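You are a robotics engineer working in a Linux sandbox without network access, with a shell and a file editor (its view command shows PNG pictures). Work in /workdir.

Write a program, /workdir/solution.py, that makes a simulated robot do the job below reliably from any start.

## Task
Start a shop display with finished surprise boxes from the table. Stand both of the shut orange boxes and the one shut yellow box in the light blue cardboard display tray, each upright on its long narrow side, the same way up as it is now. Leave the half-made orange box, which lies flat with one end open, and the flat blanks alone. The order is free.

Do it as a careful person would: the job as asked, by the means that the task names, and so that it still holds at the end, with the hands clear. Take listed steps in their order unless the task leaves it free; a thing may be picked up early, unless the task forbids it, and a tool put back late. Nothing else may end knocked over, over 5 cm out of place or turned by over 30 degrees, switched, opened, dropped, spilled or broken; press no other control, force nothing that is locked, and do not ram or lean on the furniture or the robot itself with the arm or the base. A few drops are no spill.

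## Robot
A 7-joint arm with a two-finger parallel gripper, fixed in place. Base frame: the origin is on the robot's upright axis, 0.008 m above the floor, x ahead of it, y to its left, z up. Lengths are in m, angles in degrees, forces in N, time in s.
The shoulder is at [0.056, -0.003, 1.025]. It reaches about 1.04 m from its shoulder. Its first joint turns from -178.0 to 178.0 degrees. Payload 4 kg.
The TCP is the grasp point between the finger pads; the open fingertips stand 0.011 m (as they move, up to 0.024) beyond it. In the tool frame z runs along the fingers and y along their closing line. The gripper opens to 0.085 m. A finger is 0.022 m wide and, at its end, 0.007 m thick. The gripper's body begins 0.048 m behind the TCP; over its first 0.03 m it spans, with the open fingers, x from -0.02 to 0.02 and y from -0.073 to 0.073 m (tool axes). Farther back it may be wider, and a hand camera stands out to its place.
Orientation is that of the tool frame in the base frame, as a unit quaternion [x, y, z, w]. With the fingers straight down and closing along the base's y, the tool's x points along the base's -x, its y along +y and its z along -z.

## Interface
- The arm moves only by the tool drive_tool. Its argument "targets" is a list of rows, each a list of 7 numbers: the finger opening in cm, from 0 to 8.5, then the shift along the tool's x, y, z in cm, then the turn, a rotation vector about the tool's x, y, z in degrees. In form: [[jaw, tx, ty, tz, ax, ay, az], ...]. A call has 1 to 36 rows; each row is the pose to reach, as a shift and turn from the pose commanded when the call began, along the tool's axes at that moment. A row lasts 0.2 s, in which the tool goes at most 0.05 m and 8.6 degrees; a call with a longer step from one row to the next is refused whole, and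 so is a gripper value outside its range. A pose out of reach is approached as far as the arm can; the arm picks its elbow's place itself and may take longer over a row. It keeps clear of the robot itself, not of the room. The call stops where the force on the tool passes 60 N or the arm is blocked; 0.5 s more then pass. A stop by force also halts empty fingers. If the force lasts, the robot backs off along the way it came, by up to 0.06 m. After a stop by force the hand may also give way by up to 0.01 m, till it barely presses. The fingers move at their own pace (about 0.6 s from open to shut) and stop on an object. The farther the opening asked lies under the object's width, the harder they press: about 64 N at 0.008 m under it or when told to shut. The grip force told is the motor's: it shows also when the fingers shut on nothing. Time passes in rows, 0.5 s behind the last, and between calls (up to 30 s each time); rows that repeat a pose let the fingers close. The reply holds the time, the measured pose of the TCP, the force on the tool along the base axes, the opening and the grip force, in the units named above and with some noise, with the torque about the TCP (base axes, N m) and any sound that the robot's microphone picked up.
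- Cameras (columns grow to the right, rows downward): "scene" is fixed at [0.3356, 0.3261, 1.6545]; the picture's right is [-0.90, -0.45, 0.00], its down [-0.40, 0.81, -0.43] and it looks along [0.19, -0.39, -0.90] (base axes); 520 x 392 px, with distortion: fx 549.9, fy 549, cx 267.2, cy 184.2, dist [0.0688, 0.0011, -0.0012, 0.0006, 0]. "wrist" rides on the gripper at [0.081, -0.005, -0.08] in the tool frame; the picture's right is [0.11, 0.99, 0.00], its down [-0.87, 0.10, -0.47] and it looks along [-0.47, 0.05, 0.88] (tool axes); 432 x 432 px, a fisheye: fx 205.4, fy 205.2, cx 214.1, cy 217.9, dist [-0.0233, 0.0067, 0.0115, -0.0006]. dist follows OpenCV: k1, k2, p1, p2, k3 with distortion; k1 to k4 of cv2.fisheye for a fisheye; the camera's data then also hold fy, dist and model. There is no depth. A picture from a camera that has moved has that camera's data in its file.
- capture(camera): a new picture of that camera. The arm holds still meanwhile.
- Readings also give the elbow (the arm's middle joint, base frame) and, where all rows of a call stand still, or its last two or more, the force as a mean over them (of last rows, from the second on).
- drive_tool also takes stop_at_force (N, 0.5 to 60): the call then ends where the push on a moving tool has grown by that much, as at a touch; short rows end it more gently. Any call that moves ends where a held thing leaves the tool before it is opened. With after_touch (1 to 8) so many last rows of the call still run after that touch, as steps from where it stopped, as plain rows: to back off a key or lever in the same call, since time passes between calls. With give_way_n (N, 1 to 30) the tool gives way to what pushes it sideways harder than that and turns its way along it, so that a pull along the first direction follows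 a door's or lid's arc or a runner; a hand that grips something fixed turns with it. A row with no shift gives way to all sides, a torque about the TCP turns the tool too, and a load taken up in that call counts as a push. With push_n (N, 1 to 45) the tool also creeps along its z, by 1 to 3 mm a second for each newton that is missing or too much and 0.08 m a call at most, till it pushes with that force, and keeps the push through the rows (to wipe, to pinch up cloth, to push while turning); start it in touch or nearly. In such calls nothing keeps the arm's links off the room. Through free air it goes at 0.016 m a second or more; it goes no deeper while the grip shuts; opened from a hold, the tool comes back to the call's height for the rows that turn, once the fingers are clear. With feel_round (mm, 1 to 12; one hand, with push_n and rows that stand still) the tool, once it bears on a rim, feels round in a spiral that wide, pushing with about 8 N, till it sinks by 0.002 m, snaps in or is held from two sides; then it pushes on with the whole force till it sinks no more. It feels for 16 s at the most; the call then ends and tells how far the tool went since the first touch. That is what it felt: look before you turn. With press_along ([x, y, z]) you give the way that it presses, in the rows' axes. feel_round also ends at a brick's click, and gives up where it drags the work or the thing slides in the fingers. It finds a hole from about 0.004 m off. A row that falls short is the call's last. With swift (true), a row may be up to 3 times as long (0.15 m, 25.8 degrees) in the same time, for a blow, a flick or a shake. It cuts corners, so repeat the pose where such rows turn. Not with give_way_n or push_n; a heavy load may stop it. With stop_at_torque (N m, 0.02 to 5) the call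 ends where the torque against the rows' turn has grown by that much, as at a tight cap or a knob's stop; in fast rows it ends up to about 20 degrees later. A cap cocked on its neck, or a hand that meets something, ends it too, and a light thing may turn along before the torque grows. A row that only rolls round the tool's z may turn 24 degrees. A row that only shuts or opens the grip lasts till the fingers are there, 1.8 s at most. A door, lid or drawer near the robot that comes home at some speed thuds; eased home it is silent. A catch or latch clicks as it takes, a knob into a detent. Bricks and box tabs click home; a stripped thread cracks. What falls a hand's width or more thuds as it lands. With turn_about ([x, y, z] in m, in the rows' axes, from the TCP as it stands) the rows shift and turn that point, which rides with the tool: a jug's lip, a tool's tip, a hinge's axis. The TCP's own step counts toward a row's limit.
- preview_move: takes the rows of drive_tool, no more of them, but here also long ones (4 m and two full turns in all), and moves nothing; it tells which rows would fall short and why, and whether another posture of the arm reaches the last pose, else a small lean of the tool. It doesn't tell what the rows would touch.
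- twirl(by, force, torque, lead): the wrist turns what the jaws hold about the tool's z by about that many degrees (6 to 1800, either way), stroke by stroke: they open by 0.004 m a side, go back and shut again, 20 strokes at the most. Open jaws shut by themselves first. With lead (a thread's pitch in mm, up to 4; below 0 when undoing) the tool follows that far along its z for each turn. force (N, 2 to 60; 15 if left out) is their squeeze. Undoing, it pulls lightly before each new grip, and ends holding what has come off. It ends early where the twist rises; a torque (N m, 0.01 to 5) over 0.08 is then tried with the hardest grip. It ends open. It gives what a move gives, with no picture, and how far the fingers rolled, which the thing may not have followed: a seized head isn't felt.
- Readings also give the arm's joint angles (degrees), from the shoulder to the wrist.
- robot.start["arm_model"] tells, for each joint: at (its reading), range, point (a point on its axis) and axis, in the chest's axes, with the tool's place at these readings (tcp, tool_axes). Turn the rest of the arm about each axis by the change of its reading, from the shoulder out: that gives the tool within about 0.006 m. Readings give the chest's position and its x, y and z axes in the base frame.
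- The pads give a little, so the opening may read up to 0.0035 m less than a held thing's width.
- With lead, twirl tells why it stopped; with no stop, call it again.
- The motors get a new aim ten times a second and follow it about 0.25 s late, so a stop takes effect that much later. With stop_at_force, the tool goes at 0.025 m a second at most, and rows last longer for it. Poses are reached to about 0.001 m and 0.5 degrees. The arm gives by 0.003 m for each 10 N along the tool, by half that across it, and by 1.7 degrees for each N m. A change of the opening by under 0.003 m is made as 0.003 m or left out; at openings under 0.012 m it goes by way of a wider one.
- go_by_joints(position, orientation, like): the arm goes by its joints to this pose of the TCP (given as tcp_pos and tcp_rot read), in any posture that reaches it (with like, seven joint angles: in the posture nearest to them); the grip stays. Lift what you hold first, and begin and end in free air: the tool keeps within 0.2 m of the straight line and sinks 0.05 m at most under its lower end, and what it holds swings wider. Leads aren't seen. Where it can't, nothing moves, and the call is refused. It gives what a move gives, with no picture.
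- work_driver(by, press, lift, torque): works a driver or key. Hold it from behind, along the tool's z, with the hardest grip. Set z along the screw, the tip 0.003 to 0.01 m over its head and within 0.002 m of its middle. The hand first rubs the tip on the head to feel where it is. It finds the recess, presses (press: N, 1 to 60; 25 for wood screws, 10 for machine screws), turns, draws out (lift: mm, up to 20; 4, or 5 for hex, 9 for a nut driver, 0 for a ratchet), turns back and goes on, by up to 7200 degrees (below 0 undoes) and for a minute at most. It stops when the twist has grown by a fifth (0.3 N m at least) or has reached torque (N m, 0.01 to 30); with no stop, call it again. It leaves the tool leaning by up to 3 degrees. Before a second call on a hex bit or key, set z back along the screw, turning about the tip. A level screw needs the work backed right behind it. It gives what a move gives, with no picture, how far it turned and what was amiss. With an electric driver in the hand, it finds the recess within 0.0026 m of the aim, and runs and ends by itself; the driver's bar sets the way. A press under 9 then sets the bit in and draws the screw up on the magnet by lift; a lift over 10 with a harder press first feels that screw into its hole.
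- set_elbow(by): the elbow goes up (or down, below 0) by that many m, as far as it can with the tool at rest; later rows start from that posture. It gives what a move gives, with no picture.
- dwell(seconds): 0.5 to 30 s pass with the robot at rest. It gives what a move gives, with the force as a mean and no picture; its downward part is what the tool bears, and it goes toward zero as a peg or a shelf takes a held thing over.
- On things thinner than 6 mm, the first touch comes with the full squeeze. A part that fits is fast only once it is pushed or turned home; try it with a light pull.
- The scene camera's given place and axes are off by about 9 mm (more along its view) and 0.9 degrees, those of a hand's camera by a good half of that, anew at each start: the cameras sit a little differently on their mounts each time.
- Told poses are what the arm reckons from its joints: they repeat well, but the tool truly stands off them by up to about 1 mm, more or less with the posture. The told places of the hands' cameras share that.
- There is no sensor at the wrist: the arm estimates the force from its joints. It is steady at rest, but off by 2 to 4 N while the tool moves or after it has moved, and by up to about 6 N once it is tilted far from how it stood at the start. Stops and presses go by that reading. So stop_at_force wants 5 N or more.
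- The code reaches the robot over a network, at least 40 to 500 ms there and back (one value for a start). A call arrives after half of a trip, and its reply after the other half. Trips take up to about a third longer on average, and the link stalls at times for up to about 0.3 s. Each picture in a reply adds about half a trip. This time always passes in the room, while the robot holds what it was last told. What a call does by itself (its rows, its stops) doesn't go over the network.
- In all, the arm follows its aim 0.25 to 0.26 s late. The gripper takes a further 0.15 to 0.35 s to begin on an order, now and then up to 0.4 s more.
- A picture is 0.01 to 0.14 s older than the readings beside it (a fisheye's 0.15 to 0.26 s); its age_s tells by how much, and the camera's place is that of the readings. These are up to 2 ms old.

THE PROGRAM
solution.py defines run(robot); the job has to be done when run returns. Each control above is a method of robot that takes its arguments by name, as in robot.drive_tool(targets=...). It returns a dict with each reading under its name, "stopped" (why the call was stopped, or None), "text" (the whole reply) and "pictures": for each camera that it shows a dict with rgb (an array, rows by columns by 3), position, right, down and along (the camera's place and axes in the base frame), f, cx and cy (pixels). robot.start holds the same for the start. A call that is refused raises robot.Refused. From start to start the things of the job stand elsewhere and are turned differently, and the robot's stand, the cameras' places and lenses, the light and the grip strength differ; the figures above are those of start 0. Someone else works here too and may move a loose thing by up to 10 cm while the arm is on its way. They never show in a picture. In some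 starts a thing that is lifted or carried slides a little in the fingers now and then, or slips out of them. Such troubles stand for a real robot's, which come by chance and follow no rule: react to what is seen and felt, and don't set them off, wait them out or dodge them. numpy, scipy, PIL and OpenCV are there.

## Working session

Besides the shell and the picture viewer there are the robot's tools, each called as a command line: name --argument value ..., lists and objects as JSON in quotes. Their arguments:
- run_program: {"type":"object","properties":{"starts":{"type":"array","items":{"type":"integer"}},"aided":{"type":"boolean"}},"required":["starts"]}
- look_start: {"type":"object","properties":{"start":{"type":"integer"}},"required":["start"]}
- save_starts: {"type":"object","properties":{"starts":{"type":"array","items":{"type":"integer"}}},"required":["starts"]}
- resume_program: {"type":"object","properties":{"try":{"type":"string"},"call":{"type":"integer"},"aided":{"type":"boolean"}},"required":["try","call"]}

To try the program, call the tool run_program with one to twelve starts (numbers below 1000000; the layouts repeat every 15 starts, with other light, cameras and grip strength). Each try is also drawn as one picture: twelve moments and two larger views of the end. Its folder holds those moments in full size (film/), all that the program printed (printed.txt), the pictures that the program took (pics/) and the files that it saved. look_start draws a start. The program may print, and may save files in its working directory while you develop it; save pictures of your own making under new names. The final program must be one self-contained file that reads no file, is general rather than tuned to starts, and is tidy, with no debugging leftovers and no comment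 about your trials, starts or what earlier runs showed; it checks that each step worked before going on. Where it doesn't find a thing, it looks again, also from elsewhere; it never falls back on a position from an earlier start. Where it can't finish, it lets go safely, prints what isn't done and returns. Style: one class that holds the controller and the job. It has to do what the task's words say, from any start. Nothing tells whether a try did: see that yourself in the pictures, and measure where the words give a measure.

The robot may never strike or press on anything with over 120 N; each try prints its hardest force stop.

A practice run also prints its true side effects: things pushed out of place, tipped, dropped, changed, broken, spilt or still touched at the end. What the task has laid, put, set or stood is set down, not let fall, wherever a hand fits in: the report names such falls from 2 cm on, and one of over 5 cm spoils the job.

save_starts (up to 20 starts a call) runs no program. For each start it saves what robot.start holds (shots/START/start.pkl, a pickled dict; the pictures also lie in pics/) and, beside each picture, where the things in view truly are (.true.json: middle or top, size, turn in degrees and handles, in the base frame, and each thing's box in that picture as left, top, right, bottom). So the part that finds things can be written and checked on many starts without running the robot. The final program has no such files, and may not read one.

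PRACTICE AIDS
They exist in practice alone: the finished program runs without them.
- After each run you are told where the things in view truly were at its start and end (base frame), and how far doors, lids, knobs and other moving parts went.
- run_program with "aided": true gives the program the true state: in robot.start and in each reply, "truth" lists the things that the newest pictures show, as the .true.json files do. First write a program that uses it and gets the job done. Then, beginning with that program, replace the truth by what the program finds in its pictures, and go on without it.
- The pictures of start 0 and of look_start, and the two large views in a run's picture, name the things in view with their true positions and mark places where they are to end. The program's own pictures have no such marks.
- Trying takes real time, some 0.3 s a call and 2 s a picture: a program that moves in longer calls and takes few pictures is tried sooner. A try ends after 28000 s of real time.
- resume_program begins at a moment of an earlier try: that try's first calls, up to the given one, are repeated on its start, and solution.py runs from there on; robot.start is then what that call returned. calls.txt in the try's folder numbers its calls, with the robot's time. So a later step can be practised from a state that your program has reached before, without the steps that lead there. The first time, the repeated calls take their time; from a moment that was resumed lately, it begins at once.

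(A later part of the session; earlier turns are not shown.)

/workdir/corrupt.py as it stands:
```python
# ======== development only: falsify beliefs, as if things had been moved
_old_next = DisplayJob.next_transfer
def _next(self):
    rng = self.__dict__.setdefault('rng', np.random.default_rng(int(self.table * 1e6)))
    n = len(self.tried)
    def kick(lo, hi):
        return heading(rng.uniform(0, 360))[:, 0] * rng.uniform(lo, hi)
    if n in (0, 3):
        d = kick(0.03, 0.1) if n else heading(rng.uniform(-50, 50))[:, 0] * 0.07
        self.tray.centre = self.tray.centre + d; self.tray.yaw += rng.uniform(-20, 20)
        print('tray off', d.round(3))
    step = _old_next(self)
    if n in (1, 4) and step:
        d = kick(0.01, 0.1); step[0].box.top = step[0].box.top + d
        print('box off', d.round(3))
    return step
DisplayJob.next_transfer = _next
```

View /workdir/pics/held.png

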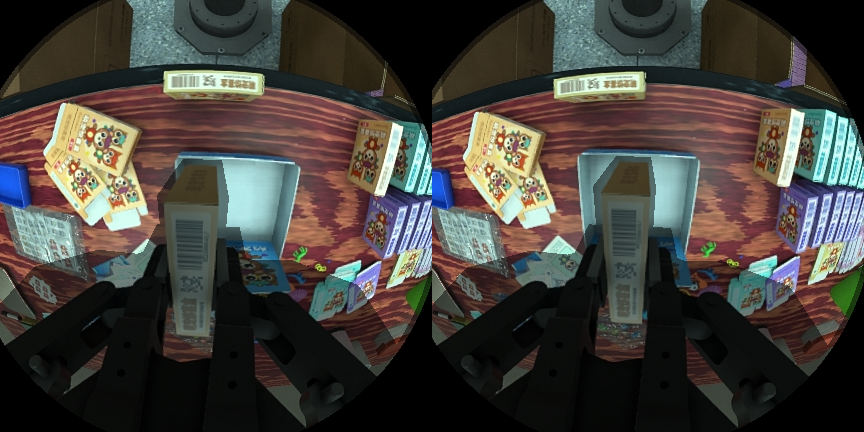

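```bash
cd /workdir && wc -l main.py tail.py corrupt.py && sed -n 1,420p main.py
```

```text
  806 main.py
   48 tail.py
   17 corrupt.py
  871 total
"""Stand the three shut orange and yellow surprise boxes upright in the display tray.

Lengths are in m, angles in degrees and forces in N, all in the robot's base frame.
"""
import itertools
from types import SimpleNamespace

import cv2
import numpy as np
from scipy import ndimage
from scipy.optimize import least_squares
from scipy.spatial.transform import Rotation

BOXES = 3
LENGTH, HEIGHT, THICK = 0.088, 0.064, 0.020     # a box standing on its long narrow side
TRAY_WIDTH = 0.142                              # first guess; the width is measured
TRAY_DEPTH, TRAY_WALL, TRAY_HEADER = 0.95, 0.355, 0.77      # as shares of the width
CARD = 0.003                                    # thickness of the tray's walls
TABLE_GUESS = 0.75                              # only aims the first pictures

TIP = 0.023                                     # fingertips beyond the TCP, nearly shut
FINGER_WIDTH, FINGER_THICK = 0.022, 0.0145
GRIP_DEPTH = 0.032                              # fingertips under the top of a held box
SLIDE = 0.028                                   # how much lower a held box may come to hang
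LOOSE = THICK + 0.004                           # opening that lets a box go
SQUEEZE = 3.4                                   # holds a carton without crushing it
TOUCH = 6.0                                     # ends a move down
POSTURE = [0, 20, 0, 85, 0, 75, 0]              # joints with the elbow up, far from their stops
LOOK_HEIGHT = 0.19                              # TCP over the table for overview pictures

UP = np.array([0.0, 0.0, 1.0])
FINGERS_DOWN = Rotation.from_quat([0, 1, 0, 0])


# ---------------------------------------------------------------- geometry

def wrap(angle, period=360):
    return (angle + period / 2) % period - period / 2


def heading(yaw, pitch=0.0):
    return Rotation.from_euler('ZY', [yaw, pitch], degrees=True).as_matrix()


def plane(centre, half, cell, z):
    """A level grid of points; rows run along x and columns along y."""
    x, y = np.meshgrid(*(c + np.arange(-h, h, cell) for c, h in zip(centre, half)), indexing='ij')
    return np.stack([x, y, np.full_like(x, z)], -1)


def outline(centre, axes, length, width):
    """Marks on a rectangle's sides (+x, +y, -y, -x): point, way out and way along the side."""
    u, v = axes[:, 0], axes[:, 1]
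    marks = np.empty((4, 12, 3, 3))
    sides = (u, length, v, width), (v, width, u, length), (-v, width, u, length), (-u, length, v, width)
    for side, (out, across, along, span) in zip(marks, sides):
        side[:, 0] = centre + out * across / 2 + np.outer(np.linspace(-0.38, 0.38, 12), along * span)
        side[:, 1], side[:, 2] = out, along
    return marks


def distance_to(points, centre, yaw, length, width):
    """Level distance of points from a rectangle's edge, below 0 inside it."""
    over = abs((points - centre) @ heading(yaw))[..., :2] - (length / 2, width / 2)
    return np.linalg.norm(np.maximum(over, 0), axis=-1) + np.minimum(over.max(-1), 0)


def distance_to_tray(points, tray):
    return distance_to(points, tray.centre, tray.yaw, TRAY_DEPTH * tray.width, tray.width)


# ---------------------------------------------------------------- cameras

def make_view(picture):
    """A picture with its lens, its camera's pose and a mask of the pixels that show the room."""
    rgb = np.asarray(picture['rgb'], np.float32)
    position = np.asarray(picture['position'], float)
    axes = Rotation.from_matrix(np.column_stack([picture[k] for k in ('right', 'down', 'along')])).as_matrix()
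    lens = np.array([[picture['f'], 0, picture['cx']],
                     [0, picture.get('fy', picture['f']), picture['cy']], [0, 0, 1.0]])
    return SimpleNamespace(rgb=rgb, lens=lens, dist=np.asarray(picture.get('dist', np.zeros(5)), float),
                           fisheye=picture.get('model') == 'fisheye', told=(position, axes),
                           position=position, axes=axes, clear=np.ones(rgb.shape[:2], np.float32))


def mounted(view, mount):
    """The camera's told pose, corrected by a shift and a turn in its own axes."""
    position, axes = view.told
    return position + axes @ mount[:3], axes @ Rotation.from_rotvec(mount[3:]).as_matrix()


def mount_on_hand(view, mount):
    """Correct a wrist view's pose, and mask the gripper and the dark rim of the lens.

    The gripper is dark grey, so its colour in the picture tells the camera's colour cast.
    """
    view.position, view.axes = mounted(view, mount)
    rows, columns = view.clear.shape
    pixels = np.mgrid[:rows, :columns][::-1].reshape(2, 1, -1).T.astype(float, order='C')
    undistort = cv2.fisheye.undistortPoints if view.fisheye else cv2.undistortPoints
    flat = undistort(pixels, view.lens, view.dist).reshape(-1, 2)
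    inside = np.hypot(*flat.T) < np.tan(np.radians(63))
    eye = (view.position - view.tcp) @ view.tool
    rays = np.column_stack([flat, np.ones(len(flat))]) @ view.axes.T @ view.tool
    rays[:, 0] = np.minimum(rays[:, 0], -1e-6)
    hand = np.zeros_like(inside)
    for x, tip in (-0.014, 0.029), (0, 0.029), (0.014, 0.029), (0.022, -0.012):
        _, y, z = (eye + rays * (x - eye[0]) / rays[:, :1]).T
        aside = abs(y) - view.opening / 2
        hand |= (z < tip) & (aside < 0.015 + 1.4 * np.clip(-z, 0, 0.03)) & ((aside > -0.003) | (z < -0.04))
    view.clear = (inside & ~hand).reshape(rows, columns).astype(np.float32)
    grey = view.rgb.reshape(-1, 3)[inside & hand]
    grey = grey[brightness(grey) <= np.median(brightness(grey))].mean(0) + 1
    view.cast = grey / grey.mean()


def project(view, points):
    local = (points - view.position) @ view.axes
    depth = np.maximum(local[..., 2], 1e-3)
    x, y = local[..., 0] / depth, local[..., 1] / depth
    r2, k = x * x + y * y, view.dist
    if view.fisheye:
        angle = np.arctan(np.sqrt(r2))
        gain = angle * np.polyval([*k[::-1], 1], angle ** 2) / np.sqrt(r2 + 1e-18)
        x, y = x * gain, y * gain
    else:
        gain = np.polyval([k[4], k[1], k[0], 1], np.minimum(r2, 1))
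        x, y = (x * gain + 2 * k[2] * x * y + k[3] * (r2 + 2 * x * x),
                y * gain + 2 * k[3] * x * y + k[2] * (r2 + 2 * y * y))
    return np.stack([x, y], -1) * np.diag(view.lens)[:2] + view.lens[:2, 2]


def mask_box(view, top, yaw):
    """Mask what a held box hides."""
    corners = np.array(list(itertools.product((-0.5, 0, 0.5), (-0.5, 0.5), (0, -0.5, -1))))
    pixels = project(view, top + corners * (np.array([LENGTH, THICK, HEIGHT]) + 0.005) @ heading(yaw).T)
    cv2.fillConvexPoly(view.clear, cv2.convexHull(np.int32(pixels)), 0)


def sample(view, points):
    """Colours at a grid of points, and which of them are in sight."""
    pixels = project(view, points).astype(np.float32)
    return (cv2.remap(view.rgb, pixels, None, cv2.INTER_LINEAR),
            cv2.remap(view.clear, pixels, None, cv2.INTER_LINEAR) > 0.99)


def brightness(rgb):
    return rgb @ np.float32([0.45, 0.35, 0.2]) / 255


def coolness(rgb):
    return (rgb[..., 2] - rgb[..., 0]) / (rgb[..., 2] + rgb[..., 0] + 20)


def redness(rgb):
    return (rgb[..., 0] - rgb[..., 1]) / (rgb[..., 0] + rgb[..., 1] + 20)


def landmarks(view, grid):
    """Distinct spots of a view that is laid flat on the grid, with those on bare wood flagged."""
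    rgb, seen = sample(view, grid)
    seen &= np.linalg.norm(grid - view.position, axis=-1) < 1.7 * (view.position[2] - grid[0, 0, 2])
    keys, codes = cv2.SIFT_create(4000, contrastThreshold=0.012).detectAndCompute(
        np.uint8(255 * brightness(rgb)), cv2.erode(np.uint8(seen), np.ones((9, 9))))
    cells = np.reshape([key.pt[::-1] for key in keys], (-1, 2)) - 0.25
    spots = grid[0, 0] + np.pad(cells, ((0, 0), (0, 1))) * (grid[1, 1] - grid[0, 0])
    wood = cv2.erode(cv2.blur(redness(rgb), (3, 3)), np.ones((15, 15)))[tuple(cells.astype(int).T)]
    return SimpleNamespace(spots=spots, codes=codes, rays=(spots - view.position) @ view.axes,
                           wood=wood > min(0.03, np.percentile(np.r_[wood, 0], 75)))


def calibrate(views, centre):
    """The wrist camera's mounting error and the table's height, from spots that views share."""
    grid = plane(centre, (0.25, 0.35), 0.001, centre[2])
    marks = [landmarks(view, grid) for view in views]
    matches = []
    for (i, a), (j, b) in itertools.combinations(enumerate(marks), 2):
        if min(len(a.spots), len(b.spots)) < 2:
            continue
        for best, second in cv2.BFMatcher().knnMatch(a.codes, b.codes, 2):
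            m, n = best.queryIdx, best.trainIdx
            if best.distance < 0.75 * second.distance and np.linalg.norm(a.spots[m] - b.spots[n]) < 0.06:
                matches.append(((i, j), (a.rays[m], b.rays[n]), a.wood[m] and b.wood[n]))
    if len(matches) < 200:
        return None
    pairs, rays, wood = map(np.array, zip(*matches))
    rays /= np.linalg.norm(rays, axis=-1, keepdims=True)

    def meet(mount):
        eyes, axes = map(np.array, zip(*(mounted(view, mount) for view in views)))
        a, b = np.einsum('nkij,nkj->kni', axes[pairs], rays)
        base, normal = eyes[pairs[:, 1]] - eyes[pairs[:, 0]], np.cross(a, b)
        sine = np.linalg.norm(normal, axis=1)
        reach = (np.cross(base, b) * normal).sum(1) / sine ** 2
        return (base * normal).sum(1) / sine, eyes[pairs[:, 0], 2] + reach * a[:, 2], sine

    mount = np.zeros(6)
    for scale in 0.003, 0.0005:
        mount = least_squares(lambda m: np.r_[meet(m)[0], 0.05 * m], mount,
                              loss='cauchy', f_scale=scale, x_scale=0.01).x
    miss, height, sine = meet(mount)
    on_table = wood & (abs(miss) < 0.0015) & (sine > 0.25)
    if on_table.sum() < 25 or np.median(abs(miss)) > 0.001:
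        return None
    return mount, np.median(height[on_table])


# ---------------------------------------------------------------- finding things

def mosaic(views, grid, feature, rise=0.0):
    """A feature of the colours on a grid, as a mean over views; with rise, its least at two heights."""
    total, weight = np.zeros((2, *grid.shape[:2]), np.float32)
    for view in views:
        rgb, seen = sample(view, grid)
        value = feature(rgb)
        if rise:
            rgb, seen_above = sample(view, grid + rise * UP)
            value, seen = np.minimum(value, feature(rgb)), seen & seen_above
        rays = grid - view.position
        share = seen * (rays[..., 2] ** 2 / (rays ** 2).sum(-1)) ** 2
        total += share * value
        weight += share
    return total / (weight + 1e-9), weight > 0


def find_rectangles(image, seen, grid, size, band, step, least, sides=4):
    """Centres and yaws, best first, of rectangles that are lighter than their surroundings."""
    cell = grid[1, 0, 0] - grid[0, 0, 0]
    half, band = np.array(size) / cell / 2, int(band / cell) | 1
    shape, canvas = image.shape[::-1], (int(np.hypot(*image.shape)),) * 2
    best, best_yaw = np.zeros((2, *image.shape), np.float32)
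    for yaw in range(0, 180, step):
        turn = cv2.getRotationMatrix2D((shape[0] / 2, shape[1] / 2), -yaw, 1)
        turn[:, 2] += np.subtract(canvas, shape) / 2
        low = cv2.warpAffine(image * seen, turn, canvas)
        high = cv2.warpAffine(np.where(seen, image, 1), turn, canvas, borderValue=1)
        edges = []
        for across, along in (0, 1), (1, 0):
            parts = (-0.5, 0.5) if size[along] > 0.04 else (0,)
            kernel = np.roll([int(1.7 * half[along] / len(parts)) | 1, band], across)
            inner, outer = cv2.blur(low, kernel), cv2.blur(high, kernel)
            for sign in -1, 1:
                drop = (np.roll(inner, sign * round(half[across] - band / 2 - 0.5), across)
                        - np.roll(outer, sign * round(half[across] + band / 2), across))
                edges.append(np.min([np.roll(drop, round(p * half[along]), along) for p in parts], 0))
        edges = np.sort(np.maximum(edges, 0), axis=0)[-sides:]
        score = cv2.warpAffine(np.sqrt(edges[0] * edges.mean(0)), cv2.invertAffineTransform(turn), shape)
        best_yaw[score > best] = yaw
        best = np.maximum(best, score)
    peaks = np.argwhere((best == ndimage.maximum_filter(best, int(size[1] / cell))) & (best > least))
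    return [(grid[p], float(best_yaw[p])) for p in sorted(map(tuple, peaks), key=lambda p: -best[p])]


def fit_edges(views, feature, model, guess, spread, reaches, contrast, tolerance):
    """Fit a model's outline to places where the feature drops outward.

    Returns the parameters and, for each side, the share of its marks that lie on such a drop
    (nan where the side is out of sight).
    """
    guess = params = np.array(guess, float)
    eyes = np.array([view.position for view in views])[:, None, None]
    for reach in reaches:
        marks = model(params)
        marks = np.broadcast_to(marks, (len(views), *marks.shape[-4:]))
        steps, rim = np.arange(-reach - 0.002, reach + 0.0021, 0.00025), 8
        planes, used, shown = [], [], []
        for view, own in zip(views, marks):
            points, outward, along = own.reshape(-1, 3, 3).transpose(1, 0, 2)
            rgb, seen = sample(view, points[:, None] + steps[:, None] * outward[:, None])
            profile, rows = feature(rgb), np.arange(len(points))
            drop = -ndimage.gaussian_filter1d(profile, 2.5, order=1) * (1 - 0.3 * (steps / reach) ** 2)
            at = rim + np.argmax(drop[:, rim:-rim], axis=1)
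            normal = np.cross(points + steps[at, None] * outward - view.position, along)
            planes.append(normal / np.linalg.norm(normal, axis=1, keepdims=True))
            shown.append(seen.all(1) & (abs((planes[-1] * outward).sum(1)) > 0.4))
            used.append(shown[-1] & (profile[rows, at - rim] - profile[rows, at + rim] > contrast))
        planes = np.reshape(planes, marks.shape[:4])
        used, shown = np.reshape([used, shown], (2, *marks.shape[:3]))

        def misses(p):
            return ((model(p)[..., 0, :] - eyes) * planes).sum(-1)

        params = least_squares(lambda p: np.r_[misses(p)[used], 0.0005 * (p - guess) / spread], params,
                               loss='cauchy', f_scale=reach / 3, x_scale=spread, max_nfev=12).x
    hits, shown = (used & (abs(misses(params)) < tolerance)).sum((0, 2)), shown.sum((0, 2))
    return params, np.where(shown > 3, hits / np.maximum(shown, 1), np.nan)


def borne_out(support, least):
    """Whether all sides but one were in sight, and those lie on edges in the pictures."""
    return np.isnan(support).sum() <= 1 and np.nanmin(support) > least


def warm_share(views, rim):
    """The share of a box's sides, just under the rim of its top, that looks orange or yellow."""
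    points, outward, _ = rim.reshape(-1, 3, 3).transpose(1, 0, 2)
    warm = []
    for view in views:
        rays = view.position - points
        facing = (rays * outward).sum(1) > 0.2 * np.linalg.norm(rays, axis=1)
        lid = np.median(brightness(sample(view, (points - 0.003 * outward)[:, None])[0]))
        rgb, seen = sample(view, points[:, None] - np.outer([0.006, 0.010, 0.014], UP))
        warm.extend(((coolness(rgb / view.cast) < 0) & (brightness(rgb) < 0.9 * lid))[seen & facing[:, None]])
    return sum(warm) / max(len(warm), 60)


def fit_box(views, top, yaw):
    """Fit a standing box to the outline of its pale top."""
    def model(p):
        return outline(p[:3], heading(p[3]), LENGTH + p[4], THICK + p[5])

    spread = [0.01, 0.01, 0.002 if len(views) > 2 else 1e-5, 10, 0.001, 0.001]
    p, support = fit_edges(views, brightness, model, [*top, yaw, 0, 0], spread, (0.004, 0.002), 0.07, 0.0012)
    sure = borne_out(support, 0.45) and np.nanmean(support) > 0.78
    return SimpleNamespace(top=p[:3], yaw=p[3], support=support, sure=sure, warmth=warm_share(views, model(p)))


def find_boxes(views, centre):
    """All boxes that stand on a long narrow side around a place on the table."""
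    grid = plane(centre, (0.24, 0.36), 0.0015, centre[2] + HEIGHT)
    image, seen = mosaic(views, grid, brightness)
    boxes = []
    for top, yaw in find_rectangles(image, seen, grid, (LENGTH, THICK), 0.005, 4, 0.06)[:60]:
        spine = top + np.outer(np.linspace(-0.4, 0.4, 9), heading(yaw)[:, 0] * LENGTH)
        if all(distance_to(spine, box.top, box.yaw, LENGTH, THICK).min() > 0.003 for box in boxes):
            box = fit_box(views, top, yaw)
            if np.nansum(box.support) > 2.0:
                boxes.append(box)
    return boxes


def fit_tray(views, centre, yaw, width, leeway):
    """Fit the tray's outline against the wood: the rim of its far walls and the foot of its near ones."""
    eyes = np.array([view.position for view in views])[:, None]

    def model(p):
        foot = outline(np.r_[p[:2], centre[2]], heading(p[2]), TRAY_DEPTH * p[3], p[3])
        far = ((eyes - foot[:, 0, 0]) * foot[:, 0, 1]).sum(-1) < 0
        marks = np.repeat(foot[None], len(views), 0)
        marks[..., 0, 2] += (far * p[3] * [TRAY_HEADER, TRAY_WALL, TRAY_WALL, TRAY_WALL])[..., None]
        return marks

    p, support = fit_edges(views, coolness, model, [*centre[:2], yaw, width], [0.02, 0.02, 10, leeway],
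                           (0.014, 0.007, 0.003), 0.05, 0.002)
    return SimpleNamespace(centre=np.r_[p[:2], centre[2]], yaw=wrap(p[2]), width=p[3], support=support,
                           sure=borne_out(support[1:], 0.4) and abs(p[3] / TRAY_WIDTH - 1) < 0.18)


def header_blue(views, centre, yaw, width):
    """The share of the header card's supposed place that is bluer than the tray's inside."""
    y, z = np.meshgrid(np.linspace(-0.46, 0.46, 15), np.linspace(TRAY_WALL + 0.06, TRAY_HEADER - 0.03, 6))
    points = centre + width * np.stack([np.full_like(y, TRAY_DEPTH / 2), y, z], -1) @ heading(yaw).T
    blue = []
    for view in views:
        rgb, seen = sample(view, points)
        inside = sample(view, plane(centre, (0.04, 0.04), 0.005, centre[2] + 0.03))[0]
        blue.extend(coolness(rgb)[seen] > np.median(coolness(inside)) + 0.2)
    return np.mean(blue or [0])


def tray_candidates(views, centre, half, width):
    grid = plane(centre, half, 0.003, centre[2])
    image, seen = mosaic(views, grid, lambda rgb: 0.5 + coolness(rgb), TRAY_WALL * width)
    return find_rectangles(image, seen, grid, (0.98 * width,) * 2, 0.02, 6, 0.03, sides=3)[:6]


def find_tray(views, centre, half):
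    """The empty tray: a bluish square on the wood with a plain, pale floor and one tall blue side."""
    found = []
    for spot, yaw in tray_candidates(views, centre, half, TRAY_WIDTH):
        yaw = max(yaw + np.arange(0, 360, 90), key=lambda a: header_blue(views, spot, a, TRAY_WIDTH))
        tray = fit_tray(views, spot, yaw, TRAY_WIDTH, 0.01)
        floor = mosaic(views, plane(tray.centre, (0.03, 0.03), 0.002, centre[2] + 0.02), brightness)[0]
        rough = abs(floor - cv2.GaussianBlur(floor, (0, 0), 3)).mean()
        if rough < 0.018 and floor.mean() > 0.45:
            found.append((np.nansum(tray.support[1:]) + floor.mean() - 30 * rough, tray))
    return max(found, key=lambda pair: pair[0])[1] if found else None


def follow_tray(views, tray):
    """The known tray, with or without boxes in it, where it is now."""
    same = fit_tray(views, tray.centre, tray.yaw, tray.width, 1e-5)
    if same.sure:
        return same
    fits = []
    for spot, yaw in tray_candidates(views, tray.centre, (0.21, 0.21), tray.width):
        yaw = max(yaw + np.arange(0, 360, 90),
                  key=lambda a: header_blue(views, spot, a, tray.width) - abs(wrap(a - tray.yaw)) / 120)
        fits.append(fit_tray(views, spot, yaw, tray.width, 1e-5))
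    return max((fit for fit in fits if fit.sure), key=lambda fit: np.nansum(fit.support), default=None)


# ---------------------------------------------------------------- the job

class DisplayJob:
    """Drives the arm and does the job. A tool pose is a position, a yaw and a pitch about the
    fingers' closing line; at yaw 0 and pitch 0 the fingers point down and close along y."""

    def __init__(self, robot):
        self.robot = robot
        self.yaw = 0.0
        self.note(robot.start)
        self.jaws = min(self.state['opening'], 0.085)
        self.mount = np.zeros(6)
        self.table = TABLE_GUESS
        self.tray = None
        self.boxes = []
        self.filled = set()
        self.tried = []
        self.hold = np.zeros(3)     # from the TCP to the middle of a held box's top, in the box's axes

    # ---- moving

    def note(self, reply):
        self.state = reply
        self.position = np.array(reply['tcp_pos'], float)
        self.tool = Rotation.from_quat(reply['tcp_rot'])
        yaw, self.pitch, _ = (self.tool * FINGERS_DOWN.inv()).as_euler('ZYX', degrees=True)
        self.yaw += wrap(yaw - self.yaw)
```

```bash
cd /workdir && sed -n 420,1100p main.py
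```

```text
    def path(self, position, yaw, pitch, step, turn=7.5):
        start, end = np.r_[self.position, self.yaw, self.pitch], np.r_[position, yaw, pitch]
        count = max(np.linalg.norm((end - start)[:3]) / step, np.linalg.norm((end - start)[3:]) / turn)
        return np.linspace(start, end, int(count) + 2)[1:]

    def rows(self, poses):
        back = self.tool.inv()
        turns = (back * Rotation.from_euler('ZY', poses[:, 3:], degrees=True) * FINGERS_DOWN).as_rotvec(degrees=True)
        past_half_turn = turns[:, 2] * (poses[:, 3] - self.yaw) > 180
        turns[past_half_turn] *= 1 - 360 / np.linalg.norm(turns[past_half_turn], axis=1, keepdims=True)
        shifts = back.apply(poses[:, :3] - self.position)
        return np.column_stack([np.full(len(poses), 100 * self.jaws), 100 * shifts, turns]).tolist()

    def move(self, position, yaw, pitch=0.0, step=0.035, **limits):
        """Go straight to a pose; tells whether the tool got there."""
        poses = self.path(position, yaw, pitch, step)
        for part in np.array_split(poses, int(np.ceil(len(poses) / 22))):
            self.note(self.robot.drive_tool(targets=self.rows(part), **limits))
            short = np.linalg.norm(self.position - part[-1, :3]) > 0.005
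            if self.state['stopped'] or short or np.hypot(*(part[-1, 3:] - (self.yaw, self.pitch))) > 3:
                return False
        return True

    def rise(self, height, step=0.02):
        """Go straight up, if the TCP is lower than this over the table."""
        z = self.table + height
        return self.position[2] > z - 0.004 or self.move(np.r_[self.position[:2], z], self.yaw, self.pitch, step)

    def sink(self, position, yaw, pitch, step):
        """Go down to a pose unless something is in the way; as force readings are rough, a stop must repeat."""
        stop = np.inf
        for _ in range(4):
            if self.move(position, yaw, pitch, step, stop_at_force=TOUCH):
                return True
            if self.position[2] > stop - 0.001 or 'left the tool' in self.state['text']:
                break
            stop = self.position[2]
        return False

    def reachable(self, position, yaw, pitch):
        reply = self.robot.preview_move(targets=self.rows(self.path(position, yaw, pitch, 0.05, 20)))
        return 'fall short' not in reply['text']

    def wrist_angle(self, position, yaw):
        """Roughly what the last joint will read at a pose."""
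        swing = np.degrees(np.arctan2(position[1], position[0]) - np.arctan2(self.position[1], self.position[0]))
        return self.state['joint angles'][6] + yaw - self.yaw - swing

    def travel(self, position, yaw, pitch=0.0, period=360, step=0.035):
        """Go to a pose by the least turn that the wrist allows; returns the yaw taken, or None."""
        nearest = self.yaw + wrap(yaw - self.yaw, period)
        choices = [a for a in nearest + period * np.arange(-2, 3) if abs(self.wrist_angle(position, a)) < 215]
        choices.sort(key=lambda a: abs(a - self.yaw) + 12 * max(abs(self.wrist_angle(position, a)) - 170, 0))
        for choice in choices:
            if self.reachable(position, choice, pitch) and self.move(position, choice, pitch, step):
                return choice
            if self.state['stopped']:
                break
        return None

    def unwind(self):
        """Take the posture that leaves the joints the most room, at the height of the start."""
        orientation = (Rotation.from_euler('z', 180, degrees=True) * FINGERS_DOWN).as_quat().tolist()
        for ahead in 0.45, 0.40, 0.52:
            position = [ahead, 0.0, self.robot.start['tcp_pos'][2]]
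            try:
                return self.note(self.robot.go_by_joints(position=position, orientation=orientation, like=POSTURE))
            except self.robot.Refused:
                continue

    def set_jaws(self, opening):
        self.jaws = opening
        self.note(self.robot.drive_tool(targets=[[100 * opening, 0, 0, 0, 0, 0, 0]] * 3))

    def holding(self):
        """Whether the shut jaws press on something; a reading that says no is taken again."""
        if self.jaws < LOOSE and self.state['gripper_force'] < 0.6:
            self.note(self.robot.dwell(seconds=0.5))
        return self.jaws < LOOSE and self.state['gripper_force'] >= 0.6

    def grip(self):
        """Close on a box a little farther each time, until the squeeze is just enough to hold it.

        Jaws that are asked for over a millimetre too little can crush it, so from there on half the
        squeeze will do. They make no small changes, so they open between the steps.
        """
        opening = THICK + 0.0005
        while opening > THICK - 0.002:
            self.set_jaws(opening)
            under = self.state['opening'] - opening
            if self.state['gripper_force'] >= (SQUEEZE / 2 if under > 0.00095 else SQUEEZE):
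                return True
            opening -= 0.0001 if under > 0.00055 or self.state['gripper_force'] > SQUEEZE / 2 else 0.0003
            self.set_jaws(LOOSE)
        return False

    # ---- looking

    def look(self):
        """A wrist view, taken once the arm has come to rest."""
        self.note(self.robot.dwell(seconds=0.6))
        view = make_view(self.robot.capture(camera='wrist')['pictures']['wrist'])
        view.tcp, view.tool, view.opening = self.position, self.tool.as_matrix(), self.state['opening']
        mount_on_hand(view, self.mount)
        if self.holding():
            mask_box(view, self.held_top(), self.yaw)
        return view

    def look_down_on(self, spot, turn=20, pitch=0.0, height=LOOK_HEIGHT):
        """A view from over a spot, with the hand turned away from the wrist's nearer stop."""
        bearing = np.degrees(np.arctan2(spot[1], spot[0]))
        middle = self.yaw - self.wrist_angle(spot, self.yaw)
        side = np.copysign(1, self.yaw - middle)
        yaw = middle + wrap(bearing + 180 - middle) + side * (180 - turn)
        position = np.r_[spot[:2], self.table + height] + heading(yaw)[:, 0] * 0.07
        for _ in range(5):
            if self.reachable(position, yaw, pitch):
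                break
            position -= heading(bearing)[:, 0] * 0.03
        self.move(position, yaw, pitch)
        return self.look()

    def spot_tray(self):
        """The tray's rough place, from the scene camera; the arm moves out of its way if need be."""
        ahead = np.array([0.62, 0.0, self.table])
        tray = find_tray([make_view(self.robot.start['pictures']['scene'])], ahead, (0.33, 0.5))
        for side in 0.25, -0.25, 0.0:
            if tray is None:
                wrist = self.look_down_on([0.45, side], height=0.3)
                scene = make_view(self.robot.capture(camera='scene')['pictures']['scene'])
                tray = find_tray([scene], ahead, (0.33, 0.5)) or find_tray([wrist], ahead, (0.33, 0.5))
        return None if tray is None else tray.centre

    def survey(self):
        """Look from several sides to find the camera's true seat, the table's height, tray and boxes."""
        self.unwind()
        centre = self.spot_tray()
        if centre is None:
            return False
        stations = ((-0.06, 0.12, 150, 0, 0.19), (-0.07, -0.03, 150, 20, 0.17), (-0.07, -0.06, 90, -20, 0.21),
                    (-0.07, 0.12, 90, 25, 0.17), (-0.10, 0.10, 20, 0, 0.19), (-0.10, -0.10, 20, 0, 0.21))
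        for lift in 0.0, 0.03, 0.06:
            views = [self.look_down_on(centre + (x, y, 0), turn, pitch, height + lift)
                     for x, y, turn, pitch, height in stations]
            found = calibrate(views, centre)
            if found is None:
                continue
            self.mount, self.table = found
            centre[2] = self.table
            for view in views:
                mount_on_hand(view, self.mount)
            tray = find_tray(views, centre, (0.25, 0.35))
            if tray is not None and tray.sure:
                self.tray, self.boxes = tray, find_boxes(views, tray.centre)
                return True
        return False

    def wanted(self):
        """The boxes of the job: those that were put in the tray, and the most orange or yellow others."""
        def claim(box):
            return box.sure * (box.warmth + (self.slot_of(box) in self.filled))

        return [box for box in sorted(self.boxes, key=claim)[-BOXES:] if claim(box) > 0.5]

    def scan(self, height):
        """Find the tray and the boxes anew, from more places if some are missing."""
        self.jaws = 0.085
        centre = self.tray.centre
        near = [centre + (-0.04, -0.05, 0), centre + (-0.04, 0.05, 0)]
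        for box in self.wanted():
            if min(np.linalg.norm((box.top - spot)[:2]) for spot in near) > 0.07:
                near.append(box.top)
        wide = [centre + (x, y, 0) for x, y in ((-0.02, 0.18), (-0.14, 0.12), (-0.14, -0.04), (-0.06, -0.16))]
        for spots in near, near + wide:
            views = [self.look_down_on(spot, height=height) for spot in spots]
            tray = follow_tray(views, self.tray)
            self.tray = tray or self.tray
            self.boxes = find_boxes(views, self.tray.centre)
            if tray is not None and len(self.wanted()) == BOXES:
                break
        self.filled &= {self.slot_of(box) for box in self.wanted()}

    # ---- planning

    def slot_place(self, slot):
        """Where the top of a box belongs in slot -1, 0 or 1, with room for a finger on either side."""
        inside = self.tray.width - 2 * CARD
        pitch = THICK + (inside - BOXES * THICK) / 4 + 0.001
        return self.tray.centre + heading(self.tray.yaw) @ [0, slot * pitch, HEIGHT + CARD / 2]

    def slot_of(self, box):
        for slot in -1, 0, 1:
            off = (box.top - self.slot_place(slot)) @ heading(self.tray.yaw)
            if (abs(off) < (0.022, 0.009, 0.006)).all() and abs(wrap(box.yaw - self.tray.yaw, 180)) < 12:
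                return slot
        return None

    def clearance(self, points, box):
        """Level distance of points from the tray's walls and from all boxes but this one."""
        gaps = [distance_to(points, other.top, other.yaw, LENGTH, THICK) for other in self.boxes if other is not box]
        return np.min([abs(distance_to_tray(points, self.tray) + CARD / 2) + CARD, *gaps], axis=0)

    def plan_grip(self, box):
        """Where along a box and how wide to grip, and how far to keep aside of a close neighbour."""
        axes, grips = heading(box.yaw), []
        out = np.arange(0.001, 0.031, 0.0005)
        x, y = np.meshgrid(np.linspace(-1, 1, 11) * (FINGER_WIDTH / 2 + 0.003), THICK / 2 + out)
        lanes = np.stack([np.dstack([x, y]), np.dstack([x, -y])]) @ axes[:, :2].T
        for shift in np.arange(-0.027, 0.028, 0.003):
            blocked = self.clearance(box.top + shift * axes[:, 0] + lanes, box).min(-1) < 0
            spare = (np.where(blocked, out, out[-1]).min(-1) - FINGER_THICK) / 2
            play = np.clip(spare.min(), 0.003, 0.007)
            left, right = np.clip(play - spare, 0, play)
            grips.append(SimpleNamespace(box=box, along=shift * axes[:, 0], aside=(right - left) * axes[:, 1],
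                                         opening=THICK + 2 * play,
                                         merit=round(min(spare.min(), 0.005) - 0.06 * abs(shift), 4)))
        return max(grips, key=lambda grip: grip.merit)

    def choose_slot(self, box):
        """A free slot for this box; the farthest first, so that no box is carried over another."""
        def merit(slot):
            place = self.slot_place(slot)
            rim = outline(place, heading(self.tray.yaw), LENGTH, THICK)[..., 0, :]
            return min(self.clearance(rim, box).min(), 0.011), np.linalg.norm(place - box.top)

        slot = max({-1, 0, 1} - self.filled, key=merit)
        return slot if merit(slot)[0] > 0.006 else None

    def choose_lean(self, slot):
        """How far the hand has to lean outward to reach over a slot."""
        joints = np.array(self.robot.start['arm_model']['point'])
        arm = np.linalg.norm(joints[3] - joints[1]) + np.linalg.norm(joints[5] - joints[3])
        hand = np.linalg.norm(joints[5] - self.robot.start['arm_model']['tcp'])
        over = self.slot_place(slot) + (HEIGHT + 0.025) * UP - joints[1] - self.state['chest position']
        for lean in 0, -8, -16:
            if np.linalg.norm(over + hand * heading(self.tray.yaw, lean)[:, 2]) < arm - 0.015:
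                return lean
        return -24

    def next_transfer(self):
        """The grip and slot for the next box: one not yet tried in vain, with the most room around it."""
        def rank(grip):
            tries = sum(np.linalg.norm(grip.box.top - top) < THICK for top in self.tried)
            return tries, -grip.merit, distance_to_tray(grip.box.top, self.tray)

        grips = [self.plan_grip(box) for box in self.wanted() if self.slot_of(box) not in self.filled]
        for grip in sorted(grips, key=rank):
            slot = self.choose_slot(grip.box)
            if slot is not None:
                return grip, slot
        return None

    # ---- handling

    def straddle(self, goal, yaw, lean, aside):
        """Lower the fingers on both sides of a box, feeling sideways for the gap if one of them lands.

        The thin tips go in first, and then move aside to make room for the thicker part above them.
        Where something lower than the box bars the rest of the way, a shallower grip will do.
        """
        for search in 0, 0.0015, -0.0015:
            spot = goal + search * heading(yaw)[:, 1]
            entry = spot + (GRIP_DEPTH - 0.003) * UP
            self.rise(entry[2] + 0.011 - self.table, 0.004)
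            if (self.move(entry + 0.007 * UP, yaw, lean, 0.004) and self.sink(entry, yaw, lean, 0.0015)
                    and self.move(entry + aside, yaw, lean, 0.001)
                    and self.sink(entry + aside - 0.006 * UP, yaw, lean, 0.0015)):
                return self.sink(spot + aside, yaw, lean, 0.002) or self.move(self.position + 0.002 * UP, yaw, lean)
        return False

    def pick(self, grip, lean):
        """Take a box by its faces, after a close look at whether it is still where it was."""
        self.jaws = grip.opening
        top = grip.box.top
        yaw = self.travel(top + 0.09 * UP, grip.box.yaw, lean, period=180)
        if yaw is None:
            return False
        reach = grip.along - GRIP_DEPTH * UP + TIP * heading(yaw, lean)[:, 2]
        for _ in range(3):
            if not self.move(top + reach + (GRIP_DEPTH + 0.014) * UP, yaw, lean, 0.015):
                return False
            now = fit_box([self.look()], top, yaw)
            if not now.sure:
                return False
            aimed = np.linalg.norm(now.top - top) < 0.002 and abs(now.yaw - yaw) < 2
            top, yaw = now.top, now.yaw
            if aimed:
                break
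        if not self.straddle(top + reach, yaw, lean, grip.aside):
            return False
        self.hold = (top - self.position) @ heading(yaw) * (1, 0, 1)
        return self.grip()

    def held_top(self):
        return self.position + heading(self.yaw) @ self.hold

    def carry(self, top, yaw, lean):
        """Bring the held box nearly over a place, higher than the header; returns the yaw taken, or None."""
        goal = top - heading(yaw) @ self.hold
        height = TRAY_HEADER * self.tray.width + 0.018 + HEIGHT - self.hold[2]
        if not (self.holding() and self.rise(height, 0.012) and self.holding()):
            return None
        return self.travel(np.r_[0.96 * goal[:2], self.table + height], yaw, lean, step=0.018)

    def set_down(self, top, yaw, lean):
        """Lower the held box until it stands, and only then let go."""
        goal = top - heading(yaw) @ self.hold
        if not (self.move(goal + (HEIGHT + SLIDE) * UP, yaw, lean, 0.01) and self.holding()):
            return False
        if self.sink(goal + 0.008 * UP, yaw, lean, 0.005):
            self.sink(goal - 0.002 * UP, yaw, lean, 0.001)
        if not self.holding() or self.position[2] > goal[2] + SLIDE:
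            return False
        self.set_jaws(LOOSE)
        return True

    def place(self, slot, lean):
        """Stand the held box in a slot, after a look at whether the tray is still where it was."""
        for _ in range(4):
            yaw = self.carry(self.slot_place(slot), self.tray.yaw, lean)
            if not self.holding():
                return False
            if yaw is None:
                continue
            tray = fit_tray([self.look()], self.tray.centre, self.tray.yaw, self.tray.width, 1e-5)
            turn = wrap(tray.yaw - yaw)
            if tray.sure and np.linalg.norm(tray.centre - self.tray.centre) < 0.008 and abs(turn) < 5:
                self.tray = tray
                return self.set_down(self.slot_place(slot), yaw + turn, lean)
            views = [self.look_down_on(self.tray.centre + (-0.07, y, 0), pitch=lean, height=0.22)
                     for y in (-0.06, 0.06)]
            self.tray = follow_tray(views, self.tray) or self.tray
        return False

    def let_go(self):
        """Lower what is still held until it rests, open the fingers and draw them clear."""
        if self.holding():
            self.sink(np.r_[self.position[:2], self.table + HEIGHT - self.hold[2]], self.yaw, self.pitch, 0.003)
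        if self.jaws < LOOSE:
            self.set_jaws(LOOSE)
        self.rise(HEIGHT + TIP + 0.01, 0.004)
        self.rise(LOOK_HEIGHT - 0.03)

    def transfer(self, grip, slot):
        """Move one box into a slot; if that fails, stand it back where it came from."""
        self.tried.append(grip.box.top)
        lean = self.choose_lean(slot)
        if self.pick(grip, lean):
            home, yaw = self.held_top(), self.yaw
            if self.place(slot, lean):
                self.filled.add(slot)
            for _ in range(3):
                if self.carry(home, yaw, lean) is not None:
                    self.set_down(home, self.yaw, lean)
        self.let_go()

    def fill_tray(self):
        """Move box after box, looking at the result each time, until all are seen standing in the tray."""
        idle = 0
        while len(self.filled) < BOXES and len(self.tried) < 5 * BOXES and idle < 3:
            step = self.next_transfer()
            if step is None:
                idle += 1
            else:
                self.transfer(*step)
            self.scan(LOOK_HEIGHT + 0.02 * idle)

    def run(self):
        try:
            try:
                if self.survey():
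                    self.fill_tray()
            finally:
                self.let_go()
        except self.robot.Refused as refusal:
            print(f'The robot refused a move: {refusal}')
        if self.tray is None:
            print('Not done: the display tray was not found, so no box was moved.')
        elif len(self.filled) < BOXES:
            print(f'Not done: {BOXES - len(self.filled)} of the {BOXES} boxes could not be stood in the tray.')
        else:
            print(f'Done: all {BOXES} boxes stand in the tray.')


def run(robot):
    DisplayJob(robot).run()
```

```bash
cd /workdir && cat tail.py corrupt.py; ls
```

```text
# ======== development logging only
import pickle as _pk
_clean_run = run
class _Spy:
    def __init__(s, r):
        s.r = r; s.start = r.start; s.st = r.start; s.f = open('trace.txt', 'w'); s.n = 0
        s.log = [dict(tag='start', n=0, st=r.start, pictures=r.start['pictures'], truth=r.start.get('truth'))]
    def __getattr__(s, name):
        def call(**kw):
            import sys
            st = getattr(s.r, name)(**kw); s.n += 1
            fr = sys._getframe(1); tags = []
            while fr and fr.f_code.co_name != 'run': tags.append(fr.f_code.co_name); fr = fr.f_back
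            tag = '/'.join([t for t in tags if t[0] != '<'][:3][::-1])
            if name == 'capture': s.log.append(dict(tag=tag, n=s.n, st=s.st, pictures=st['pictures'], truth=st.get('truth')))
            elif name == 'preview_move': print(s.n, tag, 'PREVIEW', st['text'][:300].replace('\n', '|'), list(st), file=s.f, flush=True)
            else:
                s.st = st
                meas = (np.array(st['tcp_pos']), Rotation.from_quat(st['tcp_rot']))
                if name == 'drive_tool':
                    row = np.array(kw['targets'][-1]); s.cmd = (s.cmd[0] + s.cmd[1].apply(row[1:4] / 100), s.cmd[1] * Rotation.from_rotvec(row[4:], degrees=True))
                if name == 'go_by_joints' or 'commanded pose' in st['text']: s.cmd = meas
                dev = 'dev %s %s' % (np.round(1e3 * (meas[0] - s.cmd[0]), 1).tolist(), (meas[1] * s.cmd[1].inv()).as_rotvec(degrees=True).round(1).tolist())
                extra = [l for l in st['text'].split('\n') if not l.startswith(('time_s', 'tcp_', 'ft_', 'opening', 'gripper_f', 'joint', 'elbow', 'chest', 'mean f'))]
                e = (Rotation.from_quat(st['tcp_rot']) * FINGERS_DOWN.inv()).as_euler('ZYX', degrees=True).round(1).tolist()
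                print(s.n, tag, st['time_s'], st['tcp_pos'], e[:2], st['ft_force'], st['opening'], st['gripper_force'], 'q', [round(st['joint angles'][i]) for i in (0,2,6)], dev, extra or '', file=s.f, flush=True)
                s.k = s.__dict__.get('k', 0) + bool(extra)
                if extra and s.k < 8 and not ('set_down' in tag and 'force on the tool' in extra[0]): print(s.n, tag, st['tcp_pos'], st['opening'], str(extra)[:60])
            return st
        return call
def _spy_on(name, fmt):
    old = getattr(DisplayJob, name)
    def new(self, *a, **k):
        r = old(self, *a, **k)
        print('##', name, fmt(self, r, *a), file=self.robot.f, flush=True)
        self.robot.log[0]['cal'] = (self.mount, self.table)
        return r
    setattr(DisplayJob, name, new)
_r = lambda v, n=4: np.round(v, n).tolist()
_world = lambda s, r, *a: (r, _r(s.table), s.tray and (_r(s.tray.centre), _r(s.tray.yaw, 1), _r(s.tray.width)), [(_r(b.top), _r(b.yaw, 1), _r(b.support, 2)) for b in s.wanted()], s.filled)
_spy_on('survey', _world); _spy_on('scan', _world)
_spy_on('pick', lambda s, r, g, *a: (r, _r(s.hold), _r(g.along), _r(g.aside), _r(g.opening), a))
def run(robot):
    spy = _Spy(robot); spy.Refused = robot.Refused
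    try: _clean_run(spy)
    finally: _pk.dump(spy.log, open('log.pkl', 'wb'))
# ======== development only: falsify beliefs, as if things had been moved
_old_next = DisplayJob.next_transfer
def _next(self):
    rng = self.__dict__.setdefault('rng', np.random.default_rng(int(self.table * 1e6)))
    n = len(self.tried)
    def kick(lo, hi):
        return heading(rng.uniform(0, 360))[:, 0] * rng.uniform(lo, hi)
    if n in (0, 3):
        d = kick(0.03, 0.1) if n else heading(rng.uniform(-50, 50))[:, 0] * 0.07
        self.tray.centre = self.tray.centre + d; self.tray.yaw += rng.uniform(-20, 20)
        print('tray off', d.round(3))
    step = _old_next(self)
    if n in (1, 4) and step:
        d = kick(0.01, 0.1); step[0].box.top = step[0].box.top + d
        print('box off', d.round(3))
    return step
DisplayJob.next_transfer = _next
aided.py
cal.pkl
corrupt.py
det.py
exp_head.py
main.py
mont.py
off.py
pics
probe_tail.py
runs
shade.pkl
shade.py
shade2.py
shots
show.py
solution.py
start0
stats.py
t1.py
t2.py
t20.py
t3.py
t4.py
t5.py
t_cal.py
tail.py
v1_main.py
vis.py
warm.py
```

```bash
cd /workdir && cat main.py tail.py corrupt.py > solution.py && python3 -c "import solution"
```

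```text
(no output)
```

run_program --starts '[37]' --aided true

```text
start 37: the program ran to its end; ended at 437 s after 419 calls; force stops 0; side effects: none; picture: runs/032_start37/film.png
truly, at the start (base frame, m): surprise box middle [0.574, 0.143, 0.784], turned 70.0 degrees; display tray top [0.664, 0.022, 0.753], turned -88.0 degrees; surprise box middle [0.567, 0.199, 0.784], turned -91.0 degrees; surprise box middle [0.525, -0.014, 0.784], turned 2.0 degrees; yellow surprise box lid middle [0.523, 0.031, 0.784], turned to 0.0 degrees (shut 0.0, open 100.0); half-made box barcode panel middle [0.558, -0.139, 0.764], turned to 90.0 degrees (shut 1.0, open 179.0); half-made box front panel middle [0.587, -0.152, 0.775], turned to 90.0 degrees (shut 1.0, open 179.0); half-made box top lid tab middle [0.602, -0.116, 0.773], turned to 90.0 degrees (shut 0.0, open 90.0); half-made box bottom flap middle [0.565, -0.2, 0.776], turned to 90.0 degrees (shut 0.0, open 100.0); half-made box bottom flap tab middle [0.559, -0.213, 0.777], turned to 0.0 degrees (shut 0.0, open 90.0); half-made box top lid middle [0.605, -0.111, 0.764], turned to -0.0 degrees (shut 0.0, open 100.0); leftmost orange flat box blank front panel middle [0.646, -0.138, 0.754], turned to 3.0 degrees (shut 1.0, open 179.0); leftmost orange surprise box lid middle [0.531, 0.158, 0.784], turned to -0.0 degrees (shut 0.0, open 100.0); rightmost orange flat box blank bottom flap middle [0.596, -0.238, 0.756], turned to 90.0 degrees (shut 0.0, open 100.0); rightmost orange flat box blank bottom flap tab middle [0.585, -0.247, 0.756], turned to 0.0 degrees (shut 0.0, open 90.0); display tray middle [0.664, 0.022, 0.804], turned -88.0 degrees
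truly, at the end (base frame, m): surprise box middle [0.659, 0.057, 0.785], turned -88.0 degrees; display tray top [0.663, 0.02, 0.753], turned -87.0 degrees; surprise box middle [0.663, -0.018, 0.785], turned -88.0 degrees; surprise box middle [0.525, -0.014, 0.784], turned 2.0 degrees; yellow surprise box lid middle [0.523, 0.031, 0.784], turned to 0.0 degrees (shut 0.0, open 100.0); half-made box top lid tab middle [0.602, -0.116, 0.773], turned to 90.0 degrees (shut 0.0, open 90.0); half-made box top lid middle [0.605, -0.111, 0.764], turned to -0.0 degrees (shut 0.0, open 100.0); display tray middle [0.663, 0.02, 0.804], turned -87.0 degrees; half-made box front panel middle [0.587, -0.152, 0.775], turned to 90.0 degrees (shut 1.0, open 179.0); half-made box barcode panel middle [0.558, -0.139, 0.764], turned to 90.0 degrees (shut 1.0, open 179.0); leftmost orange flat box blank front panel middle [0.646, -0.138, 0.754], turned to 3.0 degrees (shut 1.0, open 179.0); leftmost orange flat box blank top left dust flap middle [0.688, -0.102, 0.753], turned to -0.0 degrees (shut -30.0, open 110.0); rightmost orange flat box blank top left dust flap middle [0.663, -0.156, 0.756], turned to -0.0 degrees (shut -30.0, open 110.0); half-made box bottom flap middle [0.565, -0.2, 0.776], turned to 90.0 degrees (shut 0.0, open 100.0); leftmost orange flat box blank top lid middle [0.702, -0.14, 0.752], turned to 90.0 degrees (shut 0.0, open 100.0); half-made box bottom flap tab middle [0.559, -0.213, 0.777], turned to 0.0 degrees (shut 0.0, open 90.0)
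truly, parts that move: yellow surprise box lid turns from 0 (shut) to 100 (open) degrees: 0 at the start, 0 to 0 on the way, 0 at the end; half-made box barcode panel turns from 1 (shut) to 179 (open) degrees: 90 at the start, 90 to 90 on the way, 90 at the end; half-made box front panel turns from 1 (shut) to 179 (open) degrees: 90 at the start, 90 to 90 on the way, 90 at the end; half-made box top lid tab turns from 0 (shut) to 90 (open) degrees: 90 at the start, 90 to 90 on the way, 90 at the end; half-made box bottom flap turns from 0 (shut) to 100 (open) degrees: 90 at the start, 90 to 90 on the way, 90 at the end; half-made box bottom flap tab turns from 0 (shut) to 90 (open) degrees: 0 at the start, 0 to 0 on the way, 0 at the end; half-made box top lid turns from 0 (shut) to 100 (open) degrees: -0 at the start, -0 to -0 on the way, -0 at the end; leftmost orange flat box blank front panel turns from 1 (shut) to 179 (open) degrees: 3 at the start, 3 to 3 on the way, 3 at the end
tray off [0.069 0.009 0.   ]
box off [-0.031  0.006  0.   ]
tray off [ 0.056 -0.038  0.   ]
box off [ 0.04  -0.045  0.   ]
Not done: 1 of the 3 boxes could not be stood in the tray.
```

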